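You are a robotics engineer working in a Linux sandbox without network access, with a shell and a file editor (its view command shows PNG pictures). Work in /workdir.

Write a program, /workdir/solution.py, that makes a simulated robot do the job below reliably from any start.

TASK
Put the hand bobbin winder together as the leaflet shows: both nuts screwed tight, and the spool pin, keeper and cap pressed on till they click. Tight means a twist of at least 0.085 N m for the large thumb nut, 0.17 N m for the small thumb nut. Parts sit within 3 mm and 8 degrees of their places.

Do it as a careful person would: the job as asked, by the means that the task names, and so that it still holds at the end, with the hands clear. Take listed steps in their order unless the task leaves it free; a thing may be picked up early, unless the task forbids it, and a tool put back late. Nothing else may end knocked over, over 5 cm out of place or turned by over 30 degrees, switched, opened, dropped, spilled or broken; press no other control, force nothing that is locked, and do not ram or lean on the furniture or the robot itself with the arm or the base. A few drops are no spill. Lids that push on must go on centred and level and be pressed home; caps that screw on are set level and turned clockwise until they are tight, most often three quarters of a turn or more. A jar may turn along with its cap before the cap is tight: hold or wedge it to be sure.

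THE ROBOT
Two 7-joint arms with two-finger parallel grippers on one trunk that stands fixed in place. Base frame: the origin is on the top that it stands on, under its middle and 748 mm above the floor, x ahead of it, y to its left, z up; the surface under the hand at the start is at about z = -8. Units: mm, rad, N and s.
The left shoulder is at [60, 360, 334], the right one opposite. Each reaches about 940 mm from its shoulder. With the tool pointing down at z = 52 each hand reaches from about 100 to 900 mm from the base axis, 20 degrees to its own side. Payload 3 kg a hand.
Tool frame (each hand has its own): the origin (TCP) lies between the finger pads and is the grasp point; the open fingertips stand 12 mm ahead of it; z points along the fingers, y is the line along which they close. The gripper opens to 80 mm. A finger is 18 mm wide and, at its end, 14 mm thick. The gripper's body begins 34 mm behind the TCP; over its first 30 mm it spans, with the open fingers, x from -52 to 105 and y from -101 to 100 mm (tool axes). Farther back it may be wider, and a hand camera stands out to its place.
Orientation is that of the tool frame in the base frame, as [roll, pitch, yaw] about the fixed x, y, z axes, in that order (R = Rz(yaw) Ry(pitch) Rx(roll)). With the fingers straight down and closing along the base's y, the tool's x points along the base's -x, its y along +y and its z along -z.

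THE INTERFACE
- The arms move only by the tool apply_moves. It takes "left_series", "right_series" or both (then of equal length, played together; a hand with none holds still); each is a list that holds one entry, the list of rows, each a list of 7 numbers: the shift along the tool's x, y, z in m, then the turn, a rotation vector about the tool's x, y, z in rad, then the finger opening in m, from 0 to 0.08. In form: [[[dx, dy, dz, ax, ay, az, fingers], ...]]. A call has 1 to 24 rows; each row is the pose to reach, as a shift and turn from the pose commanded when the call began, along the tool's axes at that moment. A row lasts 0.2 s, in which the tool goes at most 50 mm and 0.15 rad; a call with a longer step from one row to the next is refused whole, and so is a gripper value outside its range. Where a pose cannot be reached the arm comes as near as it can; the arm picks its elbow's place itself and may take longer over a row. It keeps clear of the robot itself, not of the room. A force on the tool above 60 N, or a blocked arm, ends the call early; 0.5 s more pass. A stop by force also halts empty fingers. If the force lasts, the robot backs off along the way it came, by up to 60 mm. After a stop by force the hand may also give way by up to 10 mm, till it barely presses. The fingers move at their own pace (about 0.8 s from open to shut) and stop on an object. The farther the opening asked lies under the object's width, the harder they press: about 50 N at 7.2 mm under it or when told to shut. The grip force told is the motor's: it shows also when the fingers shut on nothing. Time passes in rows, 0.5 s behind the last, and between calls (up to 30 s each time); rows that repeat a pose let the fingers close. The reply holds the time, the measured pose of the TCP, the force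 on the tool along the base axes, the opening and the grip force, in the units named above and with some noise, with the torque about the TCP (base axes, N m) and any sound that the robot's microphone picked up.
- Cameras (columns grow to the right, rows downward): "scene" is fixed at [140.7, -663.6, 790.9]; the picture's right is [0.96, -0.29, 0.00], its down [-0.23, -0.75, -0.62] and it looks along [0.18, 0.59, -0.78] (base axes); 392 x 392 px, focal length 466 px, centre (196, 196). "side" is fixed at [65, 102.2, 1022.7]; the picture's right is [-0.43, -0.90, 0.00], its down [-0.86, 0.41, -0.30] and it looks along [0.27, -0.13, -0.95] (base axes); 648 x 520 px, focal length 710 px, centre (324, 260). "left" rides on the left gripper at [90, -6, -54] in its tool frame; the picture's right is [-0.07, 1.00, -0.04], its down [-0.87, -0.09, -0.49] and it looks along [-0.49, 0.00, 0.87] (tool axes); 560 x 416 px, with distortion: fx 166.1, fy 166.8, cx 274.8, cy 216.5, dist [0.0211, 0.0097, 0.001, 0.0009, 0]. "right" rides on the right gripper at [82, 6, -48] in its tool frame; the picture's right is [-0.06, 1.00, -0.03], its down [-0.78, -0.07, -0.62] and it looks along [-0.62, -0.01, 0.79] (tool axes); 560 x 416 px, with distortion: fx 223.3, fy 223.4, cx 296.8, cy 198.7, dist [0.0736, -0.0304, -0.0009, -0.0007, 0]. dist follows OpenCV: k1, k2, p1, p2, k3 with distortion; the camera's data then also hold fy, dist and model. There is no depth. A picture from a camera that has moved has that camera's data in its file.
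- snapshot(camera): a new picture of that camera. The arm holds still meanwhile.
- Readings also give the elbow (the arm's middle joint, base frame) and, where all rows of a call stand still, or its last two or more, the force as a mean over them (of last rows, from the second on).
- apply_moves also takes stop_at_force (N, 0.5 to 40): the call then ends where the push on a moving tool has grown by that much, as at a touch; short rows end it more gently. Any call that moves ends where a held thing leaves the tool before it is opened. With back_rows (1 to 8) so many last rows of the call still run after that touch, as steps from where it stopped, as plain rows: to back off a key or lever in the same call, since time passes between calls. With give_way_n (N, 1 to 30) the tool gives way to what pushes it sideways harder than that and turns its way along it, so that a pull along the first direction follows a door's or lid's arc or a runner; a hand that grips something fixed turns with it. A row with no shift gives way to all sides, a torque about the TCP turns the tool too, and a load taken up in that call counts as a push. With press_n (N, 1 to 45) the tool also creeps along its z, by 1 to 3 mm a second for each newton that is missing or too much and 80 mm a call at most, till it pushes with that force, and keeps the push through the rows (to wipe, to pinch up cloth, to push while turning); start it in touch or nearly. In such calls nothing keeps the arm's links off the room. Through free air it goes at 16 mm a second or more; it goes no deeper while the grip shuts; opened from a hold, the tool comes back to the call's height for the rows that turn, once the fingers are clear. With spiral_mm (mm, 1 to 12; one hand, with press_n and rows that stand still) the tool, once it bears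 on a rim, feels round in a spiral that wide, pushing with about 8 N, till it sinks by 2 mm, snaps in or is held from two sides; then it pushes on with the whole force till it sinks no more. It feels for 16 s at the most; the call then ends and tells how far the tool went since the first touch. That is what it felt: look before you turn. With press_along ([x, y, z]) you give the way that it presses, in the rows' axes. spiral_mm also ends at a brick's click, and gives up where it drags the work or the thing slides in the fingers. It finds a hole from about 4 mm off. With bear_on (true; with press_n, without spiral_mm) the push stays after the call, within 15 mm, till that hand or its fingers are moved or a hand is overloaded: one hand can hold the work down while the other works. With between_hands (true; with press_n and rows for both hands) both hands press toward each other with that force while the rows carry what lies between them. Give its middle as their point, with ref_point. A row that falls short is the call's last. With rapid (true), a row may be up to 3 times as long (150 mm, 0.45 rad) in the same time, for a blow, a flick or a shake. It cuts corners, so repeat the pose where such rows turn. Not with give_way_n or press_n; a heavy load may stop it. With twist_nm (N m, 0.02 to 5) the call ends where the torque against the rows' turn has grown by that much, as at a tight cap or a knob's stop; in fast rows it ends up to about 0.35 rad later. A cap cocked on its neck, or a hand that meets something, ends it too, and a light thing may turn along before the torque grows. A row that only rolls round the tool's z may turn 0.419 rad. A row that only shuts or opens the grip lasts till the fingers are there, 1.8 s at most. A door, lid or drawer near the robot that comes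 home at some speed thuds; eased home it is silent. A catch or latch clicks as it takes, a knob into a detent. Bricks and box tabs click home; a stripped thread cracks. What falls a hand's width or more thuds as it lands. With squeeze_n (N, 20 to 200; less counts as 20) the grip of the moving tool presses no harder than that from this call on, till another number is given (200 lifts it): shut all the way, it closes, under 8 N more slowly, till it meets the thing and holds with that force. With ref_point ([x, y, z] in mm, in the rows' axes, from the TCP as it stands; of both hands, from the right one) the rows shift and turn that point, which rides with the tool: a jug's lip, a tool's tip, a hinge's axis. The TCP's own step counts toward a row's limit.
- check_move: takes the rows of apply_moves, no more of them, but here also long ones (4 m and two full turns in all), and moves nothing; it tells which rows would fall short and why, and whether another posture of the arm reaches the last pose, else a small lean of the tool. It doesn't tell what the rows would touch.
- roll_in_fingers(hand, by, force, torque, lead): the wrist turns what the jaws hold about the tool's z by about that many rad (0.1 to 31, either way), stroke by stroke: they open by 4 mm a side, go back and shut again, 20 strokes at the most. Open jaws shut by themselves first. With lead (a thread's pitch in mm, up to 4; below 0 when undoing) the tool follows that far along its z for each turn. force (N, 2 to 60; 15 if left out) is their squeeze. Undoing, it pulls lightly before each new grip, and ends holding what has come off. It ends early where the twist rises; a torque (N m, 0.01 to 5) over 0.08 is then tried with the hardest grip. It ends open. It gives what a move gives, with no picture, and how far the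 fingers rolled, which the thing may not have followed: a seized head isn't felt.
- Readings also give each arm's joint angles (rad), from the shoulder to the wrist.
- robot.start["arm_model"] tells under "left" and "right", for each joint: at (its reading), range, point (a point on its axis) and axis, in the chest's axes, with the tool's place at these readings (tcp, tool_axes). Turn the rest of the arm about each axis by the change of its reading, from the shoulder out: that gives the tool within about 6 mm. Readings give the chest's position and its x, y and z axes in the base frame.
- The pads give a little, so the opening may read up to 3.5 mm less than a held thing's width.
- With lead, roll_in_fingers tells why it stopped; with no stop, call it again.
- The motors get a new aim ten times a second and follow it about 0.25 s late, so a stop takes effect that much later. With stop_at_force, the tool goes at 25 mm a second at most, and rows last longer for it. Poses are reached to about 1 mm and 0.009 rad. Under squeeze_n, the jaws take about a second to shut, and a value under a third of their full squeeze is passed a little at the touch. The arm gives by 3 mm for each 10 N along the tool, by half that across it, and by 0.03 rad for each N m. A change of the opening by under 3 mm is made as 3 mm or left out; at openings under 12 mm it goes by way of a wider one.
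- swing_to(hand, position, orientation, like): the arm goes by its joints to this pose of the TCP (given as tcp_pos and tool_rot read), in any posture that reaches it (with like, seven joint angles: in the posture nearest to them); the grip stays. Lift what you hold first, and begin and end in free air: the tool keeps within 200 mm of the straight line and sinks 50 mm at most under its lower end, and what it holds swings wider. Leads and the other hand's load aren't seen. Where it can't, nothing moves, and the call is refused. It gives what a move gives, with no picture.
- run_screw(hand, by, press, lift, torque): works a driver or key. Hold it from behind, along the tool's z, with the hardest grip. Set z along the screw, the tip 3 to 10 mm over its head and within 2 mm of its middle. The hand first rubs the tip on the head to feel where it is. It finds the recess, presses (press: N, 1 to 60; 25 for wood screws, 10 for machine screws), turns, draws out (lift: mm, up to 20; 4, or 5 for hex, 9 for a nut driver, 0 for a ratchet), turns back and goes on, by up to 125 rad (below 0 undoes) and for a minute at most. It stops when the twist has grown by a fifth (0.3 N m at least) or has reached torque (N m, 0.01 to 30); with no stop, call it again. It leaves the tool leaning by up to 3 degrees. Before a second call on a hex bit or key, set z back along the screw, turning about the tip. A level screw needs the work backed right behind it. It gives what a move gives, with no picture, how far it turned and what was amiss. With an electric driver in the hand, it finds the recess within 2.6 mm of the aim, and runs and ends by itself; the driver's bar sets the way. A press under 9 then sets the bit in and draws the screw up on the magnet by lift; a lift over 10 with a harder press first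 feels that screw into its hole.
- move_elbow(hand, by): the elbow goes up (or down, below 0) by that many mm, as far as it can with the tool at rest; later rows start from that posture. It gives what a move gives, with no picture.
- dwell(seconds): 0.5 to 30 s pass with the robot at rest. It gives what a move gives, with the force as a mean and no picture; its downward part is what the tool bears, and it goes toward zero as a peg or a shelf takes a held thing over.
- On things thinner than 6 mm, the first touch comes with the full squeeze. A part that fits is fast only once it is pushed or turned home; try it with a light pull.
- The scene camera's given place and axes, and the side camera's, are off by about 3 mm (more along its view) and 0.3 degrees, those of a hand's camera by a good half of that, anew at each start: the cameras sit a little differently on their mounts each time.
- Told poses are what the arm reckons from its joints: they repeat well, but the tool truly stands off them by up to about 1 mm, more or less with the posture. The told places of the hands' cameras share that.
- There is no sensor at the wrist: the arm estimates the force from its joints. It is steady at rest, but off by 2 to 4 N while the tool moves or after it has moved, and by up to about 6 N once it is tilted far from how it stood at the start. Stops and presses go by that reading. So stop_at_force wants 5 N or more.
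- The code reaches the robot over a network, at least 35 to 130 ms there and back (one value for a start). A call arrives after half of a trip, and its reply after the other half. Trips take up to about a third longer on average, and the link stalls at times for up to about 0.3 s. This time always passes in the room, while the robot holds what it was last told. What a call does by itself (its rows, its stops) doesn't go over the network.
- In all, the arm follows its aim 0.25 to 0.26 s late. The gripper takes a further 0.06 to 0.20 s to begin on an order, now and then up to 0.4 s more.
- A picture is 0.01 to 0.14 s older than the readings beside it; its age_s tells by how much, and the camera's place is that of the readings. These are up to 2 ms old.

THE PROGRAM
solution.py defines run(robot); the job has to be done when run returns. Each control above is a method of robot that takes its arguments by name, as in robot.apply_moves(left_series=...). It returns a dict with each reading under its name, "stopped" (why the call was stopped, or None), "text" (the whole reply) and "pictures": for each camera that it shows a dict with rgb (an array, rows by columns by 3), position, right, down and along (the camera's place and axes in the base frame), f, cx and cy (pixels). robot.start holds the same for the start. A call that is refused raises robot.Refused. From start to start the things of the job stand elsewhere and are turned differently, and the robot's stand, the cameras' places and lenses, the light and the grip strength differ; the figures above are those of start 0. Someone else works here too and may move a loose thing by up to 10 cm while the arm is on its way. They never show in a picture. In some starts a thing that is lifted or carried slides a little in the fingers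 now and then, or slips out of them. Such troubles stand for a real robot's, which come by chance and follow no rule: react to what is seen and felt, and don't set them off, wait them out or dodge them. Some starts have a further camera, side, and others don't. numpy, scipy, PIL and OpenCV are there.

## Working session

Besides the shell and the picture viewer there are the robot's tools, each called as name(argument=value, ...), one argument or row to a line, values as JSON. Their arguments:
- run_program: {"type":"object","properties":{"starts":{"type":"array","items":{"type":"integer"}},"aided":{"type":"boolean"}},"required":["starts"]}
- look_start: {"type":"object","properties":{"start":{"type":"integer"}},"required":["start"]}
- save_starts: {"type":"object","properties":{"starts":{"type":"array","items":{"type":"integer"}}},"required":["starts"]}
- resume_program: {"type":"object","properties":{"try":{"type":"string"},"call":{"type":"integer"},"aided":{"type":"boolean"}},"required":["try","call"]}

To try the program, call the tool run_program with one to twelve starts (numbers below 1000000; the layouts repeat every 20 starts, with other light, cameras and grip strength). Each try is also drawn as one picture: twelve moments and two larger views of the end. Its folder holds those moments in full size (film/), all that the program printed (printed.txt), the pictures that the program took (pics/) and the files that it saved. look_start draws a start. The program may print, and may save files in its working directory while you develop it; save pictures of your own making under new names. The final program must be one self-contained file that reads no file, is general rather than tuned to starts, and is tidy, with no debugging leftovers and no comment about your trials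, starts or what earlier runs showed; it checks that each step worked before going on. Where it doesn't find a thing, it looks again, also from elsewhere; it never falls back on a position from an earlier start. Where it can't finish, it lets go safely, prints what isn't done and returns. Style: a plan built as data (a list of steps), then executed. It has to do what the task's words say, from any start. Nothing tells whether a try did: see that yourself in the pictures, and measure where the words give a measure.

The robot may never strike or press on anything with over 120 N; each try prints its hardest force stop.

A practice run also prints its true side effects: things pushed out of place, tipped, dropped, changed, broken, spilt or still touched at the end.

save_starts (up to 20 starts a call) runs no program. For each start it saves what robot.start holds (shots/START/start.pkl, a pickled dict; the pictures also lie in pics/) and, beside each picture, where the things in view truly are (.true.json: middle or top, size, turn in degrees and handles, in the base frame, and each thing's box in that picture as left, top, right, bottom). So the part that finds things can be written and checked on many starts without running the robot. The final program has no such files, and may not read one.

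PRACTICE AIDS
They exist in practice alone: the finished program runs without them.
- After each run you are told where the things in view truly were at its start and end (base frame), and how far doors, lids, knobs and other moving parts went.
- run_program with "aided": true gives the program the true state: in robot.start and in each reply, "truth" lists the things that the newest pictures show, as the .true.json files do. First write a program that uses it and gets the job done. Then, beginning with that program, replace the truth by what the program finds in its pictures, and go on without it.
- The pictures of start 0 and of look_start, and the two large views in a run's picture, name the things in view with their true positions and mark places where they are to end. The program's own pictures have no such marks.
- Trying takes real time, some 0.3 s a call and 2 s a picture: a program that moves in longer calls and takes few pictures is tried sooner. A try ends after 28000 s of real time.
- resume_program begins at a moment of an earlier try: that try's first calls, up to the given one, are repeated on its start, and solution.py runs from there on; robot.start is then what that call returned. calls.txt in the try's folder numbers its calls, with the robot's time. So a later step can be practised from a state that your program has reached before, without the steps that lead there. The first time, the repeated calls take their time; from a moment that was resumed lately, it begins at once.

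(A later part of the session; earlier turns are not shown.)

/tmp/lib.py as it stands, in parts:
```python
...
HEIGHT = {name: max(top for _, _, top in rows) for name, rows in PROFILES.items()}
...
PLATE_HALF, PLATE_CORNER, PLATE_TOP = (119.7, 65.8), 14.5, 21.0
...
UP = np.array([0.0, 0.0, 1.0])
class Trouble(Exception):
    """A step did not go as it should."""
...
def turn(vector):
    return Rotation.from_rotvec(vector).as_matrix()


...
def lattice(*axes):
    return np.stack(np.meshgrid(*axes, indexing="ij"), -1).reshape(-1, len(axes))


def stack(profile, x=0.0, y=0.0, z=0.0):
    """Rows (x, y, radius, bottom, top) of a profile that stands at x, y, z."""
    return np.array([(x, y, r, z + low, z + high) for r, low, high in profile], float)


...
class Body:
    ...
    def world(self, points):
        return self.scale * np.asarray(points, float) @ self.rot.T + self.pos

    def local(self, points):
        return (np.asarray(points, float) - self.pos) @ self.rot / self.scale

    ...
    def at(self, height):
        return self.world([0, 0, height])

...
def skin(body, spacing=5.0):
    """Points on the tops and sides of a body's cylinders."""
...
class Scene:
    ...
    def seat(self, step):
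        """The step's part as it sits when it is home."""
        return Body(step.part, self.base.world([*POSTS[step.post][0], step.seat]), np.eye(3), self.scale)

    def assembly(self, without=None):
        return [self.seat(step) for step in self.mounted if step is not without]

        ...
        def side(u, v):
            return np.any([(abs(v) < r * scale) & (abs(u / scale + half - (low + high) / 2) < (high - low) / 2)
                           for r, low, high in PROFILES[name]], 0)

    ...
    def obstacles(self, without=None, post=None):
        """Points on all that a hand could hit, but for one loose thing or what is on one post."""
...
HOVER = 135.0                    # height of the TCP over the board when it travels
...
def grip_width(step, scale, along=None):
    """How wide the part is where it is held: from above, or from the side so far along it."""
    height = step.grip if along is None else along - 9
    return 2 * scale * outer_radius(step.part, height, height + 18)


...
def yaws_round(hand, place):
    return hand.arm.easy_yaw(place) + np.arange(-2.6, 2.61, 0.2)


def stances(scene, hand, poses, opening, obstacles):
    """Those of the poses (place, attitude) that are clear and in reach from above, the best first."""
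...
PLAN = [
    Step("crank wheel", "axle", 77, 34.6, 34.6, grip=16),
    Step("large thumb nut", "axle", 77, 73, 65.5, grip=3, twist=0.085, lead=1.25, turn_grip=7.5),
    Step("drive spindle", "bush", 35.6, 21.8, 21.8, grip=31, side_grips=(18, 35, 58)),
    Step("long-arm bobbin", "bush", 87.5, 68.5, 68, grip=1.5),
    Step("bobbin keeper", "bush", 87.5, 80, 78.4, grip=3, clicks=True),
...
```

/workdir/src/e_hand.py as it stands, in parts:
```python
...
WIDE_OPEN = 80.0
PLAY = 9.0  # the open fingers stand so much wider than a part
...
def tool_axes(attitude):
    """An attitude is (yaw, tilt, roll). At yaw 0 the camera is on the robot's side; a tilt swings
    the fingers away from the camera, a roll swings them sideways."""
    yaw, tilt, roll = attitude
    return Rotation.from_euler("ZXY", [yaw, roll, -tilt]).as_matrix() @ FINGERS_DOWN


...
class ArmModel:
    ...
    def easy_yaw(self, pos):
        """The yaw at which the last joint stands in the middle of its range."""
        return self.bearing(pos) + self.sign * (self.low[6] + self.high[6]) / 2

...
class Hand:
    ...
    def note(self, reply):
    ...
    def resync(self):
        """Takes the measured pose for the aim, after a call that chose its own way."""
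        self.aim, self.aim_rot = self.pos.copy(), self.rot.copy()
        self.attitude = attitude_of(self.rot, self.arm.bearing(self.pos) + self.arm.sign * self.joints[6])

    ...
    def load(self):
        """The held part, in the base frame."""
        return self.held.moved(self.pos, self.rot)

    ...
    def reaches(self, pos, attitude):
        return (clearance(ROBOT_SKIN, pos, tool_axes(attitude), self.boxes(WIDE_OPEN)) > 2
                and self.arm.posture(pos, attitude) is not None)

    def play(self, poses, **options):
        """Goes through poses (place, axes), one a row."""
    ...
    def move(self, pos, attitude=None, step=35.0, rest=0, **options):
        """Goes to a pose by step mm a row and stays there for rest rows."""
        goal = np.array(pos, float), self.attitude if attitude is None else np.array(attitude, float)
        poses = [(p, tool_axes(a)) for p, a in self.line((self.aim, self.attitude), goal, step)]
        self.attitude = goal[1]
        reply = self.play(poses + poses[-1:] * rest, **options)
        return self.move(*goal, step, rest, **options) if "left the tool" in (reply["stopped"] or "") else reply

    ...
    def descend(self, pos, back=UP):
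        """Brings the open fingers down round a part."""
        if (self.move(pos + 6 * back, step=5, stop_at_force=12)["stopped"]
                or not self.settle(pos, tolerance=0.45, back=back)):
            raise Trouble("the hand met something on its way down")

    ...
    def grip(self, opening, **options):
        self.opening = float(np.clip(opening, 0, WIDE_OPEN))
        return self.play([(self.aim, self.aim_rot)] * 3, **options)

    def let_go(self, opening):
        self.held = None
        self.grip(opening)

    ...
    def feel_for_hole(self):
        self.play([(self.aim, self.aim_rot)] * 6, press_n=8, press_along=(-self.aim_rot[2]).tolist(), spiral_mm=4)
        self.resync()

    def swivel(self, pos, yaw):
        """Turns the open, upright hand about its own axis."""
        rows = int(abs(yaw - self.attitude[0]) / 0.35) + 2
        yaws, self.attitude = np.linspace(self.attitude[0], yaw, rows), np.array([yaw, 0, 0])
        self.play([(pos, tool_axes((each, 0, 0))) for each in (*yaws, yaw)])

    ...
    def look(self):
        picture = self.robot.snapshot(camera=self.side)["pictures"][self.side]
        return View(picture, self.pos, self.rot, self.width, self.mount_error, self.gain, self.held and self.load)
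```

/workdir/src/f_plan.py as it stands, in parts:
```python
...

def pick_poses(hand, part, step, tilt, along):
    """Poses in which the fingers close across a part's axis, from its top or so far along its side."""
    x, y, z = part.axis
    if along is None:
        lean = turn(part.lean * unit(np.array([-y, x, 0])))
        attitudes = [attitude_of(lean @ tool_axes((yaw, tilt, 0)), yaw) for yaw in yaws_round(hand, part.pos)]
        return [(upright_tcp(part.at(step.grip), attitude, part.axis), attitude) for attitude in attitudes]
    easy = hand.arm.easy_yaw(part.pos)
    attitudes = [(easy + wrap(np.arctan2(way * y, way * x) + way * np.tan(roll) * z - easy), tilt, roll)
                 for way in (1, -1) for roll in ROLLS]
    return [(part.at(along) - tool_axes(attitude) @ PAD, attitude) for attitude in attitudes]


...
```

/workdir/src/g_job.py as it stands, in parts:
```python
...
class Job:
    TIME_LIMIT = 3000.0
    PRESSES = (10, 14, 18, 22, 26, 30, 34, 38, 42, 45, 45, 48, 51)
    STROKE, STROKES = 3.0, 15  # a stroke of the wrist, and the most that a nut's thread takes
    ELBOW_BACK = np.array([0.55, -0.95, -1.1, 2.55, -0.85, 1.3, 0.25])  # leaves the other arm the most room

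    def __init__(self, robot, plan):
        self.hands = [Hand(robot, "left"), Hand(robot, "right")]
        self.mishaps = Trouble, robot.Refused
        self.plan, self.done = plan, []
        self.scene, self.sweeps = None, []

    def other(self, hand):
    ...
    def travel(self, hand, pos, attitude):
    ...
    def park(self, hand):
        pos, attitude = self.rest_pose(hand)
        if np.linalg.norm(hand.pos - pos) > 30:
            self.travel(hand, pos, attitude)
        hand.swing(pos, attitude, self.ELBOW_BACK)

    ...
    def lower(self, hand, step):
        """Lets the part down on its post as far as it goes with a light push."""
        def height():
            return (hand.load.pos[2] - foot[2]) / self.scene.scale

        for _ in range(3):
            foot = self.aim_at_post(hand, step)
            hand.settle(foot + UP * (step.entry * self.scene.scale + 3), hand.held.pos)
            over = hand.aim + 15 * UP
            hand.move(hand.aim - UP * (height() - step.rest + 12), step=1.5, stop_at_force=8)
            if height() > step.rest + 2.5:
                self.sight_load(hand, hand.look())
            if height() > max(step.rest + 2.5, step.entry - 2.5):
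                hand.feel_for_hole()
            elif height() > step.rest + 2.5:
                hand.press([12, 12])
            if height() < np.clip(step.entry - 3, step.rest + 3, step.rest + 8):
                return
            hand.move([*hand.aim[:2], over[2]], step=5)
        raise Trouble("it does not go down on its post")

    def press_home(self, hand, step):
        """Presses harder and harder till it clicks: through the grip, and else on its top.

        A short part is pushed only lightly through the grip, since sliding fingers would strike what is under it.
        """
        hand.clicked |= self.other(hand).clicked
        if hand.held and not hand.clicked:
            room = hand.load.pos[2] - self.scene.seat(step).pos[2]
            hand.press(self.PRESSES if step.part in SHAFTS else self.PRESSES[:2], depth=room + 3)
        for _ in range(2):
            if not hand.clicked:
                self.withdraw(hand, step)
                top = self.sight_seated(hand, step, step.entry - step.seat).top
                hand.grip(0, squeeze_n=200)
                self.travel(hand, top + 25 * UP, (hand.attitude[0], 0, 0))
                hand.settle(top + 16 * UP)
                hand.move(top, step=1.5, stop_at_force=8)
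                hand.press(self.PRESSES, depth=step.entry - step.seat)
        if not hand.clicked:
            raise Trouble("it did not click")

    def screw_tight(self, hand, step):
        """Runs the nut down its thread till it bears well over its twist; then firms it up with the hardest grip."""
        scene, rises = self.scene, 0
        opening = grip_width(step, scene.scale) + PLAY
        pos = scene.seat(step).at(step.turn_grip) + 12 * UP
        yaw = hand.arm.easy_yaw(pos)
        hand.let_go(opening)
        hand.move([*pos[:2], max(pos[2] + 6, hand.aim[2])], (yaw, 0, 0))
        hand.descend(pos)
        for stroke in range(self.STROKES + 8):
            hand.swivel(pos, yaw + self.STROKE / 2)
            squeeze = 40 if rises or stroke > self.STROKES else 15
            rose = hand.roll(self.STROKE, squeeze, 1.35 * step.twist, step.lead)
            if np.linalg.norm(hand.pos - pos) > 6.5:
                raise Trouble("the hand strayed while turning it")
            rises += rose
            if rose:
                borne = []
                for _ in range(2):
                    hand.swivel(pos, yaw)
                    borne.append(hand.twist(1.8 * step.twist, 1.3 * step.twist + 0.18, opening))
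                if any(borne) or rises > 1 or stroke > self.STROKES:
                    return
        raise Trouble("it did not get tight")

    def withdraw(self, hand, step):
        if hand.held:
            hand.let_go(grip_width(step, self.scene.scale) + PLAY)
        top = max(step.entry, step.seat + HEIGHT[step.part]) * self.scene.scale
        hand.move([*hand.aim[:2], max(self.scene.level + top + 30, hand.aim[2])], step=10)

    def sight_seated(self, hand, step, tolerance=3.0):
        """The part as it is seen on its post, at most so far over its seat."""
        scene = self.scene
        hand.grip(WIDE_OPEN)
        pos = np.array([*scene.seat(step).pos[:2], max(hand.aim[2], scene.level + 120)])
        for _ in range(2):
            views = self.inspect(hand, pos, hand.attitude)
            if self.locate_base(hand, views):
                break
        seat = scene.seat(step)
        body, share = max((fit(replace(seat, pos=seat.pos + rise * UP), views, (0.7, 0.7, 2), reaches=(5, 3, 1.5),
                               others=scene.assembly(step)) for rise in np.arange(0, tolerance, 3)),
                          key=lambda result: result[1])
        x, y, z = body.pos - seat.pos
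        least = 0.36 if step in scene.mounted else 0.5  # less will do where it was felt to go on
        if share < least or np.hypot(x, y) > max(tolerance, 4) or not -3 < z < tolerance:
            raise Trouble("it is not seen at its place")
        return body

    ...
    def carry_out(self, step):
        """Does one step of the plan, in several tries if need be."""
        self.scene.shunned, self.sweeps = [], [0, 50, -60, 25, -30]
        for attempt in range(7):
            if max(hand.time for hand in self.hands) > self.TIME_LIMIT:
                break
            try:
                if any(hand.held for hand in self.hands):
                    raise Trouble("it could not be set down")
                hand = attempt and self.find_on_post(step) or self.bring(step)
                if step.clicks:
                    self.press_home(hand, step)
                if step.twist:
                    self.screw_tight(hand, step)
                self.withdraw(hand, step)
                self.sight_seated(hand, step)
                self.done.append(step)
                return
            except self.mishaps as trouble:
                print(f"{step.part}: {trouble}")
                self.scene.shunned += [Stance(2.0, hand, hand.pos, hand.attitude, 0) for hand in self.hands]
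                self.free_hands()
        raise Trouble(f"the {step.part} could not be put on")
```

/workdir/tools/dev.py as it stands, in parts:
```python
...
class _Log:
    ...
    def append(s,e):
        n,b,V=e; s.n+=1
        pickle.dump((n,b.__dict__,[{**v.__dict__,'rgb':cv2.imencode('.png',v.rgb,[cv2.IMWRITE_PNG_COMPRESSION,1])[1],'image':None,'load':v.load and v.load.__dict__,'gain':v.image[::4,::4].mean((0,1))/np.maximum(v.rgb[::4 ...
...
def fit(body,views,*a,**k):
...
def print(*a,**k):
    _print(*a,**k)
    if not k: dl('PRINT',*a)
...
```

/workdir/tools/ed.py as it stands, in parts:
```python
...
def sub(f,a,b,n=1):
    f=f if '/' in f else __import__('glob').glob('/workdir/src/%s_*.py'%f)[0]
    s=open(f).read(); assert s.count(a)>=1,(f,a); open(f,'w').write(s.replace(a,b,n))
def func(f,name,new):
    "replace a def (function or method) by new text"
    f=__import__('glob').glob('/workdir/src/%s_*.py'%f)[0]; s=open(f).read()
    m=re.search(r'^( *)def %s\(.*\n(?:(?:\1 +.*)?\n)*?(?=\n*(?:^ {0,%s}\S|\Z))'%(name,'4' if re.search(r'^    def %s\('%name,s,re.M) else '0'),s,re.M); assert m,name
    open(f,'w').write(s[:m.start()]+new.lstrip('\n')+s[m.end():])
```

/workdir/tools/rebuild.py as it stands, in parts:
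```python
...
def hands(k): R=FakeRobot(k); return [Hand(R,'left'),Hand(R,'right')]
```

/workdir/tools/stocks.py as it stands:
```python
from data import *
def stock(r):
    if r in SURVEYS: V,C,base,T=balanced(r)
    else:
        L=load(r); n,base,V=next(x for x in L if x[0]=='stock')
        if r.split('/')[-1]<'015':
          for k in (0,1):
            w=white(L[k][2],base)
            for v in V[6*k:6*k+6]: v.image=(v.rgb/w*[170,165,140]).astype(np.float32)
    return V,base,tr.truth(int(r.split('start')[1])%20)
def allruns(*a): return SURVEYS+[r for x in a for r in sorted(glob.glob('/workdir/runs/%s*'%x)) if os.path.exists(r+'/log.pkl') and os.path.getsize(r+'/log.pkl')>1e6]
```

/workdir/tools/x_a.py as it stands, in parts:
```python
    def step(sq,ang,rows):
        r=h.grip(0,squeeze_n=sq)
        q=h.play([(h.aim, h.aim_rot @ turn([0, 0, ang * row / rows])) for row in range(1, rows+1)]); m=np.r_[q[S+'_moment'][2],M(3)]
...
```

resume_program(
  try="034_start135",
  call=472,
  aided=true,
)

```text
start 135: the program ran to its end; ended at 1103 s after 168 calls; force stops 0; side effects: the hand isn't clear of handwinder tension nut; picture: runs/044_start135/film.png
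truly, at the start (base frame, mm): crank wheel middle [392.0, -269.0, 19.0], turned -161.0 degrees; drive spindle middle [445.0, -103.0, 32.0], turned 2.0 degrees; long-arm bobbin middle [249.0, -319.0, 6.0], turned -135.0 degrees; tension disc middle [349.0, 196.0, 15.0], turned -105.0 degrees; tension disc middle [355.0, 262.0, 15.0], turned 94.0 degrees; tension spring middle [297.0, -388.0, 9.0], turned 91.0 degrees; large spool middle [458.0, 26.0, 30.0], turned 22.0 degrees; large thumb nut middle [236.0, -387.0, 8.0], turned -128.0 degrees; bobbin keeper middle [343.0, 308.0, 8.0], turned -173.0 degrees; small thumb nut middle [526.0, 177.0, -1.0], turned 175.0 degrees; spool pin middle [425.0, 241.0, 13.0], turned 34.0 degrees; spool cap middle [427.0, -409.0, 9.0], turned -16.0 degrees; bobbin winder leaflet middle [599.0, -73.0, 125.0], turned -95.0 degrees
truly, at the end (base frame, mm): crank wheel middle [291.0, -91.0, 52.0], turned -54.0 degrees; drive spindle middle [270.0, -30.0, 53.0], turned 83.0 degrees; long-arm bobbin middle [270.0, -30.0, 69.0], turned -76.0 degrees; tension disc middle [268.0, 34.0, 37.0], turned -76.0 degrees; tension disc middle [268.0, 34.0, 41.0], turned 158.0 degrees; tension spring middle [269.0, 34.0, 51.0], turned 83.0 degrees; large spool middle [458.0, 26.0, 30.0], turned 22.0 degrees; large thumb nut middle [292.0, -91.0, 70.0], turned -110.0 degrees; bobbin keeper middle [270.0, -30.0, 82.0], turned 178.0 degrees; small thumb nut middle [268.0, 34.0, 65.0], turned 82.0 degrees; spool pin middle [427.0, 238.0, 14.0], turned -16.0 degrees; spool cap middle [427.0, -409.0, 9.0], turned -16.0 degrees; winder base middle [292.0, -44.0, 38.0], turned -95.0 degrees; project board middle [325.0, -47.0, 6.0], turned -95.0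 degrees; bobbin winder leaflet middle [599.0, -73.0, 125.0], turned -95.0 degrees
(294.0, -96.0)
roll 3 15 0.23 ['3.002'] ['2'] [] 10 (197.0, -96.0)
45 49.7 22.2 T 0.00 [ 0.14 -0.14  0.04 -0.04] [0.01 0.02] (194.0, -95.0) 
45 49.3 22.2 T 0.16 [0.23 0.17 0.14 0.08] [-0.03 -0.02] (193.0, -95.0) 
45 48.5 22.2 T 0.14 [0.2  0.16 0.14 0.07] [-0.02 -0.02] (189.0, -95.0) 
45 48.7 22.5 T 0.20 [0.29 0.14 0.2  0.2 ] [-0.13 -0.12] (185.0, -95.0) 
45 49.6 22.5 T 0.21 [0.34 0.15 0.12 0.2 ] [-0.2  -0.17] (181.0, -95.0) 
45 49.3 22.5 T 0.05 [ 0.08  0.05  0.14 -0.08] [-0.13 -0.12] (181.0, -95.0) 
45 49.4 22.5 T 0.07 [ 0.22  0.11 -0.01 -0.07] [-0.31 -0.3 ] (180.0, -95.0) 
45 49.0 22.5 T 0.08 [ 0.15  0.1   0.11 -0.03] [-0.26 -0.27] (180.0, -95.0) 
45 49.2 22.2 T 0.16 [0.26 0.22 0.06 0.12] [-0.25 -0.23] (180.0, -95.0) 
45 48.8 22.2 T 0.07 [ 0.08  0.1  -0.01  0.11] [-0.16 -0.16] (180.0, -95.0) 
45 49.1 22.2 T -0.02 [ 0.05 -0.08 -0.08  0.04] [-0.24 -0.22] (179.0, -95.0) 
45 48.9 22.2 T 0.02 [ 0.09  0.    0.03 -0.02] [-0.09 -0.09] (179.0, -95.0) 
45 49.5 22.5 T 0.19 [0.31 0.2  0.15 0.1 ] [-0.13 -0.14] (179.0, -95.0) 
45 49.3 22.5 T 0.18 [0.26 0.04 0.23 0.18] [-0.03 -0.02] (178.0, -95.0) 
45 49.1 22.5 T 0.11 [0.15 0.14 0.1  0.05] [-0.12 -0.1 ] (178.0, -95.0) 
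45 48.9 22.5 T 0.01 [ 0.08  0.04  0.01 -0.08] [0.03 0.03] (178.0, -95.0) 
45 49.2 22.2 T 0.08 [0.14 0.15 0.   0.02] [ 0.01 -0.01] (178.0, -95.0) 
45 48.7 22.2 T 0.08 [0.2  0.08 0.01 0.06] [-0.03 -0.02] (177.0, -95.0)
```

```bash
cd /workdir && python3 - <<'E'
import re,glob
for f in sorted(glob.glob('runs/0[23][0-9]_*/dev.txt')):
    if f[5:8]<'027': continue
    out=[];cur=''
    for l in open(f):
        if 'STEP' in l:
            if cur: out.append(cur)
            cur=''
        m=re.search(r'rolled: ([\d.]+) \| strokes: (\d+)',l)
        if m: cur+=('.' if m[2]=='2' else m[2])+('R' if 'rose' in l else '')
    if out: print(f[5:-8],out)
E
sed -n '1,80p' src/d_scene.py
```

```text
029_start72 ['..........3R', '.............R']
029_start73 ['............R', '..............3R']
029_start74 ['..............3R', '..............33.R']
029_start75 ['............3R', '..........4R']
029_start76 ['..............3R', '..............4R']
029_start77 ['..........3R', '............3..R']
029_start88 ['...........3R', '.............R']
029_start89 ['..........3R', '.............R']
030_start100 ['.............3R']
030_start101 ['..............R']
030_start102 ['..............R', '..........3R']
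030_start103 ['............3R', '...........3R']
030_start106 ['..............3R', '...............R']
030_start110 ['................R.R', '............R']
034_start120 ['..............R', '.................R']
034_start121 ['............3R', '............4334.R']
034_start123 ['..............R', '...........3R']
034_start127 ['.............3R', '...........3R']
034_start132 ['..........3R', '...........4R']
034_start135 ['............3R', '..........3R']
034_start136 ['..............3R', '.............3R.R']
034_start137 ['..........3R', '............3R.R']
# --------------------------------------------------------------------------- the work place

def skin(body, spacing=5.0):
    """Points on the tops and sides of a body's cylinders."""
    points = []
    for x, y, r, low, high in body.rows[body.rows[:, 4] > body.rows[:, 3]]:
        rings = [(r, z) for z in np.arange(high, low, -2 * spacing)]
        for radius, z in rings + [(inner, high) for inner in np.arange(r - 2 * spacing, 0, -2 * spacing)]:
            angle = np.linspace(0, 2 * np.pi, int(2 * np.pi * radius / spacing) + 4, endpoint=False)
            points.append(np.c_[x + radius * np.cos(angle), y + radius * np.sin(angle), np.full_like(angle, z)])
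    return body.world(np.vstack(points))


def crank(angles):
    """Rows for the wheel's handle at these angles."""
    return np.array([(CRANK_ARM * np.cos(a), CRANK_ARM * np.sin(a), CRANK_RADIUS, 12, CRANK_TOP) for a in angles])


def with_handle(wheel, chart):
    """The wheel with its handle, which stands where the wheel looks the least red."""
    handles = crank(np.arange(0, 2 * np.pi, 0.07))
    cells = np.round((wheel.world(handles[:, [0, 1, 4]])[:, :2] - chart.grid[0, 0]) / chart.PITCH)
    cells = np.clip(cells.astype(int), 0, np.array(chart.covered.shape) - 1)
    red = cv2.blur(chart.tints(wheel.at(CRANK_TOP - 20)[2]) @ (1, 0, 1), (4, 4))
    return replace(wheel, rows=np.vstack([wheel.rows, handles[red[tuple(cells.T)].argmin()]]))


def propped(body):
    """Poses in which a thing that was taken for upright leans to one side or another."""
    lean, face = PROPPED[body.name], LOOKS[body.name][0][1]
    lowest = min(low * np.cos(lean) - r * np.sin(lean) for r, low, _ in PROFILES[body.name])
    for heading in np.linspace(0, 2 * np.pi, int(6 + 14 * lean), endpoint=False):
        rot = turn([lean * np.cos(heading), lean * np.sin(heading), 0])
        yield replace(body, pos=body.pos - body.scale * np.r_[face * rot[:2, 2], lowest], rot=rot)


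ROBOT = Body("robot", np.zeros(3), np.eye(3), 1.0,
             np.array([(60, 360, 108, 0, 330), (60, -360, 108, 0, 330), (0, 0, 90, 0, 330)], float))
ROBOT_SKIN = skin(ROBOT, 15)


class Scene:
    """What is known of the board, the leaflet, the base and the things round it."""

    def __init__(self, base, views):
        self.base, self.level, self.scale = base, base.pos[2], base.scale
        self.loose, self.fixtures, self.mounted, self.shunned = [], [], [], []
        chart = Chart(views)
        tints = chart.tints(self.level)
        ring = abs((abs(base.flat(chart.grid)) - PLATE_HALF).max(-1) - 28) < 12
        green = likeness(cv2.blur(tints, (3, 3)), np.median(tints[ring], 0), BOARD_SPREAD) > 0.15
        green = cv2.morphologyEx(green.astype(np.uint8), cv2.MORPH_OPEN, np.ones((5, 5)))
        rims = cv2.findContours(green, cv2.RETR_EXTERNAL, cv2.CHAIN_APPROX_NONE)[0]
        if not rims:
            raise Trouble("the board was not found")
        rim = max(rims, key=cv2.contourArea)[:, 0]
        middle, size, degrees = cv2.minAreaRect(chart.grid[rim[:, 1], rim[:, 0]].astype(np.float32))
        self.board = Body("board", [*middle, self.level], turn([0, 0, np.radians(degrees)]), 1.0, ())
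        self.board_half = np.array(size) / 2 + 4.5
        self.leaflet = self.find_leaflet(chart)

    def find_leaflet(self, chart):
        """A frame at the middle of the leaflet's lower edge, with y away from the robot."""
        table = self.level - BOARD_THICKNESS
        paper = cv2.morphologyEx(likeness(chart.tints(table + 5), *PAPER_TINT), cv2.MORPH_CLOSE, np.ones((5, 5)))
        beyond = ~self.on_board(chart.grid) & self.on_board(chart.grid - (220, 0))
        strips = chart.matches(paper, lambda u, v: (abs(u) < LEAFLET_HALF) & (abs(v) < 12),
                               np.arange(-0.3, 0.31, 0.02) - np.pi / 2, 3, beyond)
        _, place, heading = min((strip for strip in strips if strip[0] >= 0.75 * strips[0][0]),
                                key=lambda strip: np.linalg.norm(strip[1] - self.board.pos[:2]))
        rot = turn([0, 0, heading])
        return Body("leaflet", [*place, table] - 12 * rot[:, 1], rot, 1.0, ())

    def on_board(self, places):
        return (abs(self.board.flat(places)) < self.board_half).all(-1)

    def ground(self, places):
        """The height of the table, the board or the base plate at these places."""
        on_plate = (abs(self.base.flat(places)) < PLATE_HALF).all(-1)
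        return self.level + self.scale * np.where(on_plate, PLATE_TOP, -BOARD_THICKNESS * ~self.on_board(places))
```

```bash
cd /workdir && sed -n '80,140p' src/d_scene.py; grep -n "def hand_boxes" -A12 src/b_vision.py; grep -n "^def fit" -A62 src/b_vision.py
```

```text
        return self.level + self.scale * np.where(on_plate, PLATE_TOP, -BOARD_THICKNESS * ~self.on_board(places))

    def levels(self, place):
        """The heights that a thing may stand at: near an edge there are two."""
        return set(self.ground(place[:2] + lattice((-7, 7), (-7, 7))))

    def posts(self, without=None):
        return [replace(self.base, name=name, pos=self.base.world([*place, 0]), rows=stack(profile))
                for name, (place, profile) in POSTS.items() if name != without]

    def seat(self, step):
        """The step's part as it sits when it is home."""
        return Body(step.part, self.base.world([*POSTS[step.post][0], step.seat]), np.eye(3), self.scale)

    def assembly(self, without=None):
        return [self.seat(step) for step in self.mounted if step is not without]

    def vacant(self, places, others):
        """Which places are not taken by the robot, the leaflet, the posts or the other things."""
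        behind = self.leaflet.flat(places)
        free = (abs(behind[..., 0]) > LEAFLET_HALF + 0.25 * behind[..., 1]) | (behind[..., 1] < 0)
        for x, y, r, _, _ in ROBOT.rows:
            free &= (abs(places - (x, y)) > r + 15).any(-1)
        for other in others + self.posts() + self.assembly():
            for _, _, r, low, high in other.rows[~other.rows[:, :2].any(1)]:
                for z in np.arange(low, high, 8) if other.lying else [low]:
                    free &= np.linalg.norm(places - other.at(z)[:2], axis=-1) > r + 6
        return free

    def guesses(self, name, chart, allowed, lying):
        """Poses at which the map shows the thing's colour and shape, each with its contrast."""
        (radius, face), *look = LOOKS[name]
        scale, ground, half = self.scale, self.ground(chart.grid), HEIGHT[name] / 2
        if not lying:
            for stand in (0, PEG_HEIGHT) if name == "tension disc" else (0,):
                values = likeness(chart.tints(ground + (stand + face) * scale), *look)
                for contrast, place, _ in chart.matches(values, lambda u, v: np.hypot(u, v) < radius * scale,
                                                        count=3, allowed=allowed):
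                    for level in self.levels(place):
                        yield contrast, Body(name, [*place, level + stand * scale], np.eye(3), scale)
            return

        def side(u, v):
            return np.any([(abs(v) < r * scale) & (abs(u / scale + half - (low + high) / 2) < (high - low) / 2)
                           for r, low, high in PROFILES[name]], 0)

        dip = DIP[name]
        rise = scale * max(r * np.cos(dip) + (high - half) * np.sin(dip) for r, _, high in PROFILES[name])
        values = likeness(chart.tints(ground + rise), *look)
        for contrast, place, heading in chart.matches(values, side, np.arange(0, 2 * np.pi, 0.13), 3, allowed):
            for flip in (0, np.pi):
                rot = turn([0, 0, heading + flip]) @ turn([0, np.pi / 2 + dip, 0])
                middle = np.array([*place, self.ground(place) + rise])
                yield contrast, Body(name, middle - half * scale * rot[:, 2], rot, scale)

    def measure(self, body, views, others):
        """Fits a loose thing to the nearest views that show it."""
        views = sorted((view for view in views if view.sees(np.array([body.middle, body.top])).any()),
                       key=lambda view: np.linalg.norm(view.pos - body.middle))[:4]
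        others = others + self.assembly()
        if body.lean > 0.05:
3:def hand_boxes(opening):
4-    """Boxes (low corner, high corner) round the palm and the fingers, in the tool frame."""
5-    boxes = [([-33, -102, -110], [33, 102, -34])]
6-    for half, inner, outer, back, front in ((9, 0, 15, -6, 12), (10.5, 3, 22, -20, -6), (11.5, 8, 29, -34, -20)):
7-        for side in (1, -1):
8-            low, high = sorted((side * (opening / 2 + inner), side * (opening / 2 + outer)))
9-            boxes.append(([-half, low, back], [half, high, front]))
10-    return np.array(boxes, float)
11-
12-
13-class View:
14-    """A hand camera's picture, with the camera's and the hand's pose."""
15-
157:def fit(body, views, shift, lean=(0, 0, 0), growth=0, reaches=(4, 2.5, 1.5), others=(), mount=None):
158-    """Moves the body till its outline lies on the pictures' edges.
159-
160-    shift (mm), lean (rad) and growth (percent) tell how far it may be off. A camera's mount
161-    error, if given, is refined in place. Returns the body and the share of its outline found.
162-    """
163-    spread = np.r_[shift, 100 * np.array(lean), growth, [3, 3, 3, 0.4, 0.4, 0.4]]
164-    spread[7:] *= mount is not None
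165-    free = spread > 0
166-    change = np.r_[np.zeros(7), np.zeros(6) if mount is None else mount]
167-
168-    def adopt(values):
169-        change[free] = values
170-        if mount is not None:
171-            mount[:] = change[7:]
172-            for view in views:
173-                view.correct(mount)
174-        return shifted(body, change)
175-
176-    def misfit(values):
177-        moved = adopt(values)
178-        gaps = np.concatenate([((view.project(moved.world(points)) - found) * normals).sum(1) * clear
179-                               for view, points, found, normals, clear in matches])
180-        softened = np.sign(gaps) * softness * np.sqrt(np.log1p((gaps / softness) ** 2))
181-        return np.r_[softened, 0.7 * values / spread[free]]
182-
183-    moved = adopt(change[free])
184-    for reach in reaches:
185-        matches, softness = [], reach / 4
186-        for view in views:
187-            points, tangents = outline(moved, view, others)
188-            if len(points):
189-                pixels, normals = edge_normals(moved, view, points, tangents)
190-                offset, clear = find_edges(view, pixels, normals, reach)
191-                matches.append((view, points, pixels + offset[:, None] * normals, normals, clear))
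192-        if not matches:
193-            return moved, 0.0
194-        moved = adopt(least_squares(misfit, change[free], method="lm", diff_step=None,
195-                                    max_nfev=6 * (free.sum() + 1)).x)
196-    found = [clear * (abs(((view.project(moved.world(points)) - found) * normals).sum(1)) < 0.8)
197-             for view, points, found, normals, clear in matches]
198-    return moved, float(np.concatenate(found).mean())
199-
200-
```

```bash
cd /workdir && cat tools/rebuild.py; cat tools/data.py | head -50; cat tools/ed.py; sed -n '140,240p' src/d_scene.py
```

```text
from stocks import *
def rebuild(r,nsteps,last=-1):
    """scene as at the first stock, then with nsteps mounted and the stock views number `last`"""
    L=load(r); S=[i for i,e in enumerate(L.E) if e[0]=='stock']
    n,base,V=L[S[0]]; sc=Scene(base,V); sc.take_stock(V,[s.part for s in PLAN]+['holder']*2); sc.note_fixtures()
    sc.mounted=PLAN[:nsteps]
    n,sc.base,V=L[S[last]]; sc.take_stock(V,[s.part for s in PLAN[nsteps:]])
    return sc,V,L
class FakeRobot:
    def __init__(s,k): s.start=tr.start(k%20)
def hands(k): R=FakeRobot(k); return [Hand(R,'left'),Hand(R,'right')]
import sys,glob,pickle,os,time
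sys.path[:0]=['/tmp','/workdir/tools']
os.system('cat /workdir/src/[a-y]_*.py > /tmp/lib_%d.py && mv /tmp/lib_%d.py /tmp/lib.py'%(os.getpid(),os.getpid()))
sys.dont_write_bytecode=True
from lib import *
import lib,tr
np.set_printoptions(precision=2,suppress=True,linewidth=170)
def mkview(d):
    if d['rgb'].ndim<3: d['rgb']=cv2.imdecode(d['rgb'],1)
    pic=dict(rgb=d['rgb'],f=d['focal'][0],fy=d['focal'][1],cx=d['centre'][0],cy=d['centre'][1],dist=d['dist'],position=d['told'][0],right=d['told'][1][:,0],down=d['told'][1][:,1],along=d['told'][1][:,2])
    v=View(pic,d['tcp'],d['tool'],d['opening'],np.zeros(6),d.get('gain',1.0)); v.pos,v.axes=d['pos'],d['axes']; v.load=d.get('load') and mkbody(d['load']); return v
def mkbody(b): return Body(b['name'],b['pos'],b['rot'],b['scale'],b['rows'])
class load:
    def __init__(s,r):
        if '/' not in r: r='/workdir/runs/'+r
        f=open(r+'/log.pkl','rb'); s.E=[]
        while 1:
            try: e=pickle.load(f)
            except Exception: break
            s.E+=e if isinstance(e,list) else [e]
    def __len__(s): return len(s.E)
    def __getitem__(s,i):
        n,b,V=s.E[i]; return n,mkbody(b),[mkview(dict(v)) for v in V]
SURVEYS=sorted(glob.glob('/workdir/runs/009_*')+glob.glob('/workdir/runs/010_*'))
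def survey(r):
    L=load(r); return L[0][2]+L[2][2],L[1][2]+L[3][2],L[1][1],pickle.load(open(r+'/truth.pkl','rb'))
def sheet(ims,n,f='/workdir/v/a.png'):
    ims=list(ims)
    while len(ims)%n: ims.append(ims[0]*0)
    cv2.imwrite(f,np.vstack([np.hstack(ims[i:i+n]) for i in range(0,len(ims),n)])[:,:,::-1])
def crop(v,p,half,size=80):
    q=v.project(np.array(p,float)); k=size/(2*half*v.focal[0]/np.linalg.norm(p-v.pos))
    M=np.array([[k,0,size/2-k*q[0]],[0,k,size/2-k*q[1]]]); return cv2.warpAffine(v.rgb,M,(size,size),flags=cv2.INTER_CUBIC)[::-1,::-1].copy()
def overlay(v,P,pad=15,size=300):
    q=v.project(P); lo=q.min(0)-pad; hi=q.max(0)+pad; k=size/(hi-lo).max(); m=(lo+hi)/2
    M=np.array([[k,0,size/2-k*m[0]],[0,k,size/2-k*m[1]]])
    im=cv2.warpAffine(v.rgb,M,(size,size),flags=cv2.INTER_CUBIC); im=(255*(im/255.)**0.75).astype(np.uint8)
    for p in q*k+M[:,2]: im[min(size-1,int(round(p[1]))),min(size-1,int(round(p[0])))]=(0,255,0)
    return im[::-1,::-1].copy()
def show(b,v,size=300,others=()):
    P=outline(b,v,others)[0]
    return overlay(v,b.world(P),size=size) if len(P)>1 else np.zeros((size,size,3),np.uint8)
def white(C,base):
    P=base.world([(x,y,21) for x in range(-100,101,20) for y in (-55,-10,15,55)])
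    return np.median(np.vstack([v.sample(v.project(P)[None])[0][v.sees(P)] for v in C]),0)
def balanced(r):
    V,C,base,T=survey(r)
    for k in (0,6):
        w=white(C[k:k+6],base)
        for v in V[k:k+6]+C[k:k+6]: v.image=(v.image/w*[170,165,140]).astype(np.float32)
import re
def sub(f,a,b,n=1):
    f=f if '/' in f else __import__('glob').glob('/workdir/src/%s_*.py'%f)[0]
    s=open(f).read(); assert s.count(a)>=1,(f,a); open(f,'w').write(s.replace(a,b,n))
def func(f,name,new):
    "replace a def (function or method) by new text"
    f=__import__('glob').glob('/workdir/src/%s_*.py'%f)[0]; s=open(f).read()
    m=re.search(r'^( *)def %s\(.*\n(?:(?:\1 +.*)?\n)*?(?=\n*(?:^ {0,%s}\S|\Z))'%(name,'4' if re.search(r'^    def %s\('%name,s,re.M) else '0'),s,re.M); assert m,name
    open(f,'w').write(s[:m.start()]+new.lstrip('\n')+s[m.end():])
        if body.lean > 0.05:
            return fit(body, views, (3, 3, 5), (0.1, 0.1, 0.1), reaches=(7, 5, 3, 2, 1.5), others=others)
        reaches = (9, 6, 4, 2.5, 1.5) if RADIUS[body.name] > 19 else (4, 2.5, 1.5)
        return fit(body, views, (3, 3, 4 if body.name in SHAFTS else 0.6), reaches=reaches, others=others)

    def best_fit(self, guesses, views, others):
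        return max((self.measure(guess, views, others) for guess in guesses), key=lambda result: result[1])

    def measure_closely(self, body, views, others):
        """Fits a thing from several guesses round its place."""
        if body.lean > 0.05:
            return self.measure(body, views, others)
        guesses = [replace(body, pos=[*body.pos[:2] + offset, level])
                   for offset in lattice((-2.5, 2.5), (-2.5, 2.5)) for level in self.levels(body.pos) | {body.pos[2]}]
        found, share = self.best_fit([body, *guesses], views, others)
        if share < 0.6 and body.name in PROPPED:
            leaning = self.best_fit(propped(body), views, others)
            if leaning[1] > max(share + 0.15, 0.55):
                return leaning
        return found, share

    def find(self, name, chart, others):
        """The thing of that name which the chart shows apart from the others, or None."""
        def rate(contrast, body, share):
            plain = share > 0.72 or share > 0.45 and contrast * share > 0.14
            if plain and contrast * share > rated[-1][0] and self.vacant(body.middle[:2], taken):
                rated.append((contrast * share, share, body))

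        taken = others if name == "tension disc" else others + self.fixtures
        allowed = self.vacant(chart.grid, taken) & chart.covered
        rated = [(0.04, 0.0, None)]
        for lying in (False, True) if name in DIP else (False,):
            for contrast, guess in self.guesses(name, chart, allowed, lying):
                contrast *= 1.0 if lying == (name == "spool pin") else 0.75
                if contrast > rated[-1][0]:
                    rate(contrast, *self.measure(guess, chart.views, others))
        _, share, body = rated[-1]
        if share < 0.62 and name in PROPPED:
            for contrast, guess in self.guesses(name, chart, allowed, False):
                leaning = self.best_fit(propped(guess), chart.views, others) if contrast > 0.1 else (None, 0.0)
                if leaning[1] > max(share + 0.08, 0.55):
                    body, share = leaning
        return with_handle(body, chart) if body and name == "crank wheel" else body

    def take_stock(self, views, names):
        """Finds these things in views of the whole work top; those still at their places are kept."""
        chart, names = Chart(views), sorted(names, key=list(LOOKS).index)
        self.loose = [body for body in self.loose if self.measure(body, views, [])[1] > 0.5]
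        for name in names:
            missing = names.count(name) > sum(body.name == name for body in self.loose)
            body = missing and self.find(name, chart, self.loose)
            if body:
                self.loose.append(body)

    def note_fixtures(self):
        """The empty holders and the pegs under the discs belong to the board."""
        self.fixtures = [Body("holder", [*body.pos[:2], self.level], np.eye(3), self.scale) for body in self.loose
                         if body.name == "holder" or body.name == "tension disc" and body.pos[2] > self.level + 5]
        self.loose = [body for body in self.loose if body.name != "holder"]

    def follow(self, body, views, reach):
        """Finds a known thing again near its last place. Returns it, or None if it is gone."""
        others = [other for other in self.loose if other is not body]
        found, share = self.measure_closely(body, views, others)
        if share < 0.55 or body.name == "crank wheel":
            reach += max(RADIUS[body.name], HEIGHT[body.name] / 2)
            chart = Chart(views, body.middle[:2] - reach, body.middle[:2] + reach)
            found = self.find(body.name, chart, others) or (found if share > 0.55 else None)
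        self.loose = others + [found] * bool(found)
        return found

    def follow_neighbours(self, part, views):
        """Updates the things round a part; one that the views don't show stays where it was."""
        for body in list(self.loose):
            near = body is not part and np.linalg.norm(body.middle - part.middle) < 170
            if near and sum(view.sees(body.middle) for view in views) > 1:
                if self.measure(body, views, [part])[1] < 0.3 and not self.follow(body, views, 110):
                    self.loose.append(body)

    def obstacles(self, without=None, post=None):
        """Points on all that a hand could hit, but for one loose thing or what is on one post."""
        bodies = [body for body in self.loose if body is not without]
        bodies += self.fixtures + self.posts(without=post)
        for step in self.mounted:
            if step.post != post:
                bodies.append(self.seat(step))
                if step.part == "crank wheel":
                    bodies.append(replace(bodies[-1], rows=crank(np.arange(0, 2 * np.pi, 0.26))))
        plate = lattice(*[np.linspace(-half, half, int(half / 5)) for half in PLATE_HALF], [PLATE_TOP])
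        sheet = lattice(np.linspace(-LEAFLET_HALF, LEAFLET_HALF, 29), np.arange(0, 200, 14.0),
                        np.linspace(0, LEAFLET_HEIGHT, 21))
        sheet = sheet[(sheet[:, 1] == 0) | (abs(sheet[:, 0]) == LEAFLET_HALF)]
        sheet[:, 1] += sheet[:, 2] * np.tan(LEAFLET_LEAN)
        return np.vstack([*map(skin, bodies), self.base.world(plate), self.leaflet.world(sheet[sheet[:, 1] < 200])])
```

```bash
cd /workdir && cat tools/planreg.py | head -30; python3 - <<'E'
import sys; sys.path.insert(0,'/workdir/tools')
from ed import *
func('e','twist','''
    def twist(self, angle, squeeze):
        """Grips a nut, turns it a little and lets go. Returns the torque that it bore.

        The reading drifts with each move of the arm, so that of the opened hand is taken for its zero.
        """
        opening, key = self.opening, self.side + "_moment"
        self.grip(0, squeeze_n=squeeze)
        loaded = self.play([(self.aim, self.aim_rot @ turn([0, 0, angle * row / 5])) for row in range(1, 6)])
        return loaded[key][2] - self.grip(opening)[key][2]
''')
func('e','roll','''
    def roll(self, angle, lead):
        """Turns a nut with a light grip. Tells whether the twist rose."""
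        reply = self.note(self.robot.roll_in_fingers(hand=self.side, by=angle, force=15, torque=0.07, lead=lead))
        self.opening = self.width
        self.resync()
        if "nothing" in reply["text"] or "passed its limit" in reply["text"]:
            self.grip(WIDE_OPEN / 2)
            raise Trouble("the fingers lost it while turning")
        return "rose" in reply["text"]
''')
func('g','screw_tight','''
    def straddle_nut(self, hand, step):
        """Brings the open fingers round the nut's seat. Returns the hand's place and yaw."""
        pos = self.scene.seat(step).at(step.turn_grip) + 12 * UP
        yaw = hand.arm.easy_yaw(pos)
        hand.let_go(grip_width(step, self.scene.scale) + PLAY)
        hand.move([*pos[:2], max(pos[2] + 6, hand.aim[2])], (yaw, 0, 0))
        hand.descend(pos)
        return pos, yaw

    def run_down(self, hand, step):
        """Spins the nut down its thread till it meets its seat; slippery pads may miss the feel of that."""
        pos, yaw = self.straddle_nut(hand, step)
        for _ in range(self.STROKES):
            hand.swivel(pos, yaw + self.STROKE / 2)
            rose = hand.roll(self.STROKE, step.lead)
            if np.linalg.norm(hand.pos - pos) > 6.5:
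                raise Trouble("the hand strayed while turning it")
            if rose:
                break

    def tighten(self, hand, step):
        """Turns the seated nut on, notch by notch, till it has twice borne well over its twist.

        The notches go round the knurl, since the pads bite only here and there. Tells whether the
        nut got tight; it gives up when the base turns along.
        """
        pos, yaw = self.straddle_nut(hand, step)
        base, angle, torques = self.scene.base, 0.6 * step.twist, [0.0]
        for notch, squeeze in enumerate(self.NOTCH_SQUEEZES):
            hand.swivel(pos, yaw + self.KNURL / 2 - notch * angle % self.KNURL)
            torques = sorted([*torques, hand.twist(angle, squeeze)])
            if torques[-2] > 1.5 * step.twist:
                break
            base, share = fit(base, [hand.look()], (8, 8, 0.5), (0, 0, 0.1), reaches=(16, 9, 5, 2.5, 1.5),
                              others=self.scene.assembly())
            if share < 0.4 or abs(base.rot[:, 0] @ self.scene.base.rot[:, 1]) > 0.06:
                return False
        return torques[-2] > step.twist

    def bear_on_base(self, hand, step):
        """Holds the base down with the shut fingers, clear of a hand that works on the step's part."""
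        stance = hold_stance(self.scene, hand, step)
        if stance is None:
            raise Trouble("there is no room to hold the base")
        hand.grip(0)
        self.travel(hand, stance.pos + 25 * UP, stance.attitude)
        hand.move(stance.pos - 12 * UP, step=2, stop_at_force=8)
        hand.push(20, bear_on=True)

    def screw_tight(self, hand, step):
        """Screws the nut down and tightens it, with the base held if need be. Returns the hand that is over it."""
        self.run_down(hand, step)
        self.sight_seated(hand, step)
        if self.tighten(hand, step):
            return hand
        nut = self.sight_seated(hand, step).pos
        self.park(hand)
        hand, holder = self.hands if nut[1] > self.scene.base.pos[1] else self.hands[::-1]
        self.bear_on_base(holder, step)
        self.travel(hand, [*nut[:2], self.scene.level + HOVER], (hand.arm.easy_yaw(nut), 0, 0))
        if not self.tighten(hand, step):
            raise Trouble("it did not get tight")
        self.park(holder)
        return hand
''')
sub('g','''    STROKE, STROKES = 3.0, 15  # a stroke of the wrist, and the most that a nut's thread takes
''','''    STROKE, STROKES = 3.0, 17  # a stroke of the wrist, and the most that a nut's thread takes
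    KNURL = np.pi / 4          # a nut's rim repeats after so much
    NOTCH_SQUEEZES = (45,) * 14 + (200,) * 12  # the hardest grip jars the arm, so it is kept for slippery pads
''')
sub('g','''                self.withdraw(hand, step)
                top = self.sight_seated''','''                top = self.sight_seated''')
sub('g','''                    self.screw_tight(hand, step)
                self.withdraw(hand, step)
''','''                    hand = self.screw_tight(hand, step)
''')
func('g','withdraw','')
sub('g','''        """The part as it is seen on its post, at most so far over its seat."""
        scene = self.scene
        hand.grip(WIDE_OPEN)
''','''        """Draws the hand back. Returns the part as it is seen on its post, at most so far over its seat."""
        scene = self.scene
        if hand.held:
            hand.let_go(grip_width(step, scene.scale) + PLAY)
        top = max(step.entry, step.seat + HEIGHT[step.part]) * scene.scale
        hand.move([*hand.aim[:2], max(scene.level + top + 30, hand.aim[2])], step=10)
        hand.grip(WIDE_OPEN)
''')
func('e','feel_for_hole','''
    def push(self, force, **options):
        self.play([(self.aim, self.aim_rot)] * 6, press_n=force, press_along=(-self.aim_rot[2]).tolist(), **options)
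        self.resync()
''')
sub('g','hand.feel_for_hole()','hand.push(8, spiral_mm=4)')
sub('f','''def pick_poses(''','''def hold_stance(scene, hand, step):
    """The best pose for shut fingers to bear on an end of the plate, with room for a hand at the part's seat."""
    room = skin(replace(scene.seat(step), scale=1.0, rows=stack([(100, 40, 300)])), 8)
    spots = scene.base.world(lattice((-104, 104), (-50, -25, 0, 25, 50), [PLATE_TOP + 2]))
    poses = [(spot - 12 * tool_axes((yaw, tilt, 0))[:, 2], (yaw, tilt, 0)) for spot in spots
             for yaw in yaws_round(hand, spot)[::2] for tilt in (0, 0.2, 0.35, -0.3)
             if hand.arm.sign * (spot - scene.base.pos)[1] > 0]
    return next(stances(scene, hand, poses, 0, np.vstack([scene.obstacles(), room])), None)


def pick_poses(''')
E
grep -n "withdraw" src/*.py tools/dev.py; grep -n -B3 "def sight_seated" src/g_job.py
```

```text
from rebuild import *
from multiprocessing import Pool
R={}
for r in allruns('01','02','03'):
    if '/030_start107' not in r and not r.split('/')[-1][:3] in('025','026','027','028'): R[int(r.split('start')[1])%20]=r
def one(k):
    f='/workdir/v/scenes/%d.pkl'%k
    if not os.path.exists(f):
        try: V,base,T=stock(R[k])
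        except StopIteration: return k,'no stock',R[k]
        sc=Scene(base,V); sc.take_stock(V,[s.part for s in PLAN]+['holder']*2); sc.note_fixtures(); pickle.dump(sc,open(f,'wb'))
    sc=pickle.load(open(f,'rb')); H=hands(k); out=[]; t=time.time()
    for st in PLAN:
        b=next(b for b in sc.loose if b.name==st.part); s=pick_stance(sc,H,b,st)
        out.append('%s%4.1f%s'%(s.hand.side[0],s.cost,' .:*#'[int(round(abs(s.attitude[1])/0.15))]) if s else ' NONE ')
        sc.loose.remove(b); sc.mounted.append(st)
    return '%2d'%k,' '.join(out),round(time.time()-t)
with Pool(2) as p:
    for x in p.imap(one,sorted(R)): print(*x,flush=True)
432-        return hand
433-
434-
435:    def sight_seated(self, hand, step, tolerance=3.0):
```

```bash
cd /workdir && python3 - <<'E'
import sys; sys.path.insert(0,'/workdir/tools')
from ed import *
sub('g','''        return hand


    def sight_seated''','''        return hand

    def sight_seated''')
E
cat > tools/holdreg.py <<'E'
from rebuild import *
for k in range(20):
    sc=pickle.load(open('/workdir/v/scenes/%d.pkl'%k,'rb')); H=hands(k); out=[]; t=time.time()
    for st in PLAN:
        b=next(b for b in sc.loose if b.name==st.part); sc.loose.remove(b); sc.mounted.append(st)
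        if st.twist:
            nut=sc.seat(st).pos; hand,holder=H if nut[1]>sc.base.pos[1] else H[::-1]
            s=hold_stance(sc,holder,st); p=sc.seat(st).at(st.turn_grip)+12*UP
            ok=all(hand.reaches(q,(hand.arm.easy_yaw(p)+d,0,0)) for d in (-0.4,0.4) for q in (p,p+70*UP))
            out.append('%s %s | %s'%(hand.side[0],ok,s and '%.1f %s %s'%(s.cost,sc.base.local(s.pos).round(),s.attitude)))
    print(k,*out,round(time.time()-t,1))
E
./py < tools/holdreg.py
```

```text
0 r True | 4.1 [-110.    1.   39.] [-1.8   0.35  0.  ] l True | 4.4 [110.  51.  39.] [1.62 0.35 0.  ] 1.1
1 r True | 5.3 [-107.   51.   37.] [-2.04  0.2   0.  ] l False | 4.8 [110.  51.  39.] [1.84 0.35 0.  ] 0.8
2 r True | 4.3 [-110.    1.   38.] [-1.62  0.35  0.  ] l True | 4.2 [110.  50.  38.] [1.7  0.35 0.  ] 0.7
3 r True | 4.4 [-109.   51.   38.] [-1.72  0.35  0.  ] l True | 4.5 [109.  51.  38.] [1.73 0.35 0.  ] 0.7
4 r True | 4.2 [-107.    0.   37.] [-1.6  0.2  0. ] l True | 4.2 [109. -50.  38.] [1.49 0.35 0.  ] 0.7
5 r True | 3.9 [-109.  -25.   38.] [-1.46  0.35  0.  ] l True | 4.7 [109.  51.  38.] [1.87 0.35 0.  ] 0.7
6 r True | 3.9 [-110.   -0.   38.] [-1.42  0.35  0.  ] l True | 4.7 [105.  53.  37.] [2.78 0.2  0.  ] 0.7
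7 r True | 4.3 [-109.  -51.   38.] [-1.54  0.35  0.  ] l True | 4.6 [107.  51.  37.] [1.93 0.2  0.  ] 0.8
8 r True | 4.9 [-107.   -0.   36.] [-1.4  0.2  0. ] l True | 4.6 [107.  51.  36.] [2.08 0.2  0.  ] 0.8
9 r True | 4.6 [-107.  -25.   37.] [-1.6  0.2  0. ] l True | 5.0 [109.  51.  38.] [1.91 0.35 0.  ] 0.9
10 r True | 3.8 [-110.  -50.   38.] [-1.51  0.35  0.  ] l True | 4.8 [105.  53.  37.] [2.73 0.2  0.  ] 0.7
11 r True | 4.8 [-109.  -24.   38.] [-1.78  0.35  0.  ] l True | 4.1 [110.  50.  38.] [1.66 0.35 0.  ] 0.6
12 r True | 5.4 [-107.   50.   37.] [-1.64  0.2   0.  ] l False | 4.5 [109.  51.  38.] [1.81 0.35 0.  ] 0.8
13 r True | 4.4 [-107.    0.   37.] [-1.57  0.2   0.  ] l True | 4.3 [109. -51.  38.] [1.49 0.35 0.  ] 0.8
14 r True | 3.9 [-109.    0.   38.] [-1.5   0.35  0.  ] l True | 5.0 [105.  52.  37.] [2.71 0.2  0.  ] 0.7
15 r True | 4.3 [-107.  -25.   37.] [-1.53  0.2   0.  ] l True | 4.7 [105.  56.  38.] [2.86 0.35 0.  ] 0.9
16 r True | 4.4 [-109.   51.   38.] [-1.64  0.35  0.  ] l True | 4.2 [109.  50.  38.] [1.7  0.35 0.  ] 0.8
17 r True | 4.8 [-107.    0.   37.] [-1.66  0.2   0.  ] l True | 4.6 [105.  53.  37.] [2.59 0.2  0.  ] 0.8
18 r True | 3.9 [-109.    0.   37.] [-1.66  0.35  0.  ] l True | 4.6 [109.  51.  37.] [1.68 0.35 0.  ] 0.7
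19 r True | 4.0 [-110.  -26.   39.] [-1.54  0.35  0.  ] l True | 4.6 [108.  54.  39.] [2.34 0.35 0.  ] 0.7
```

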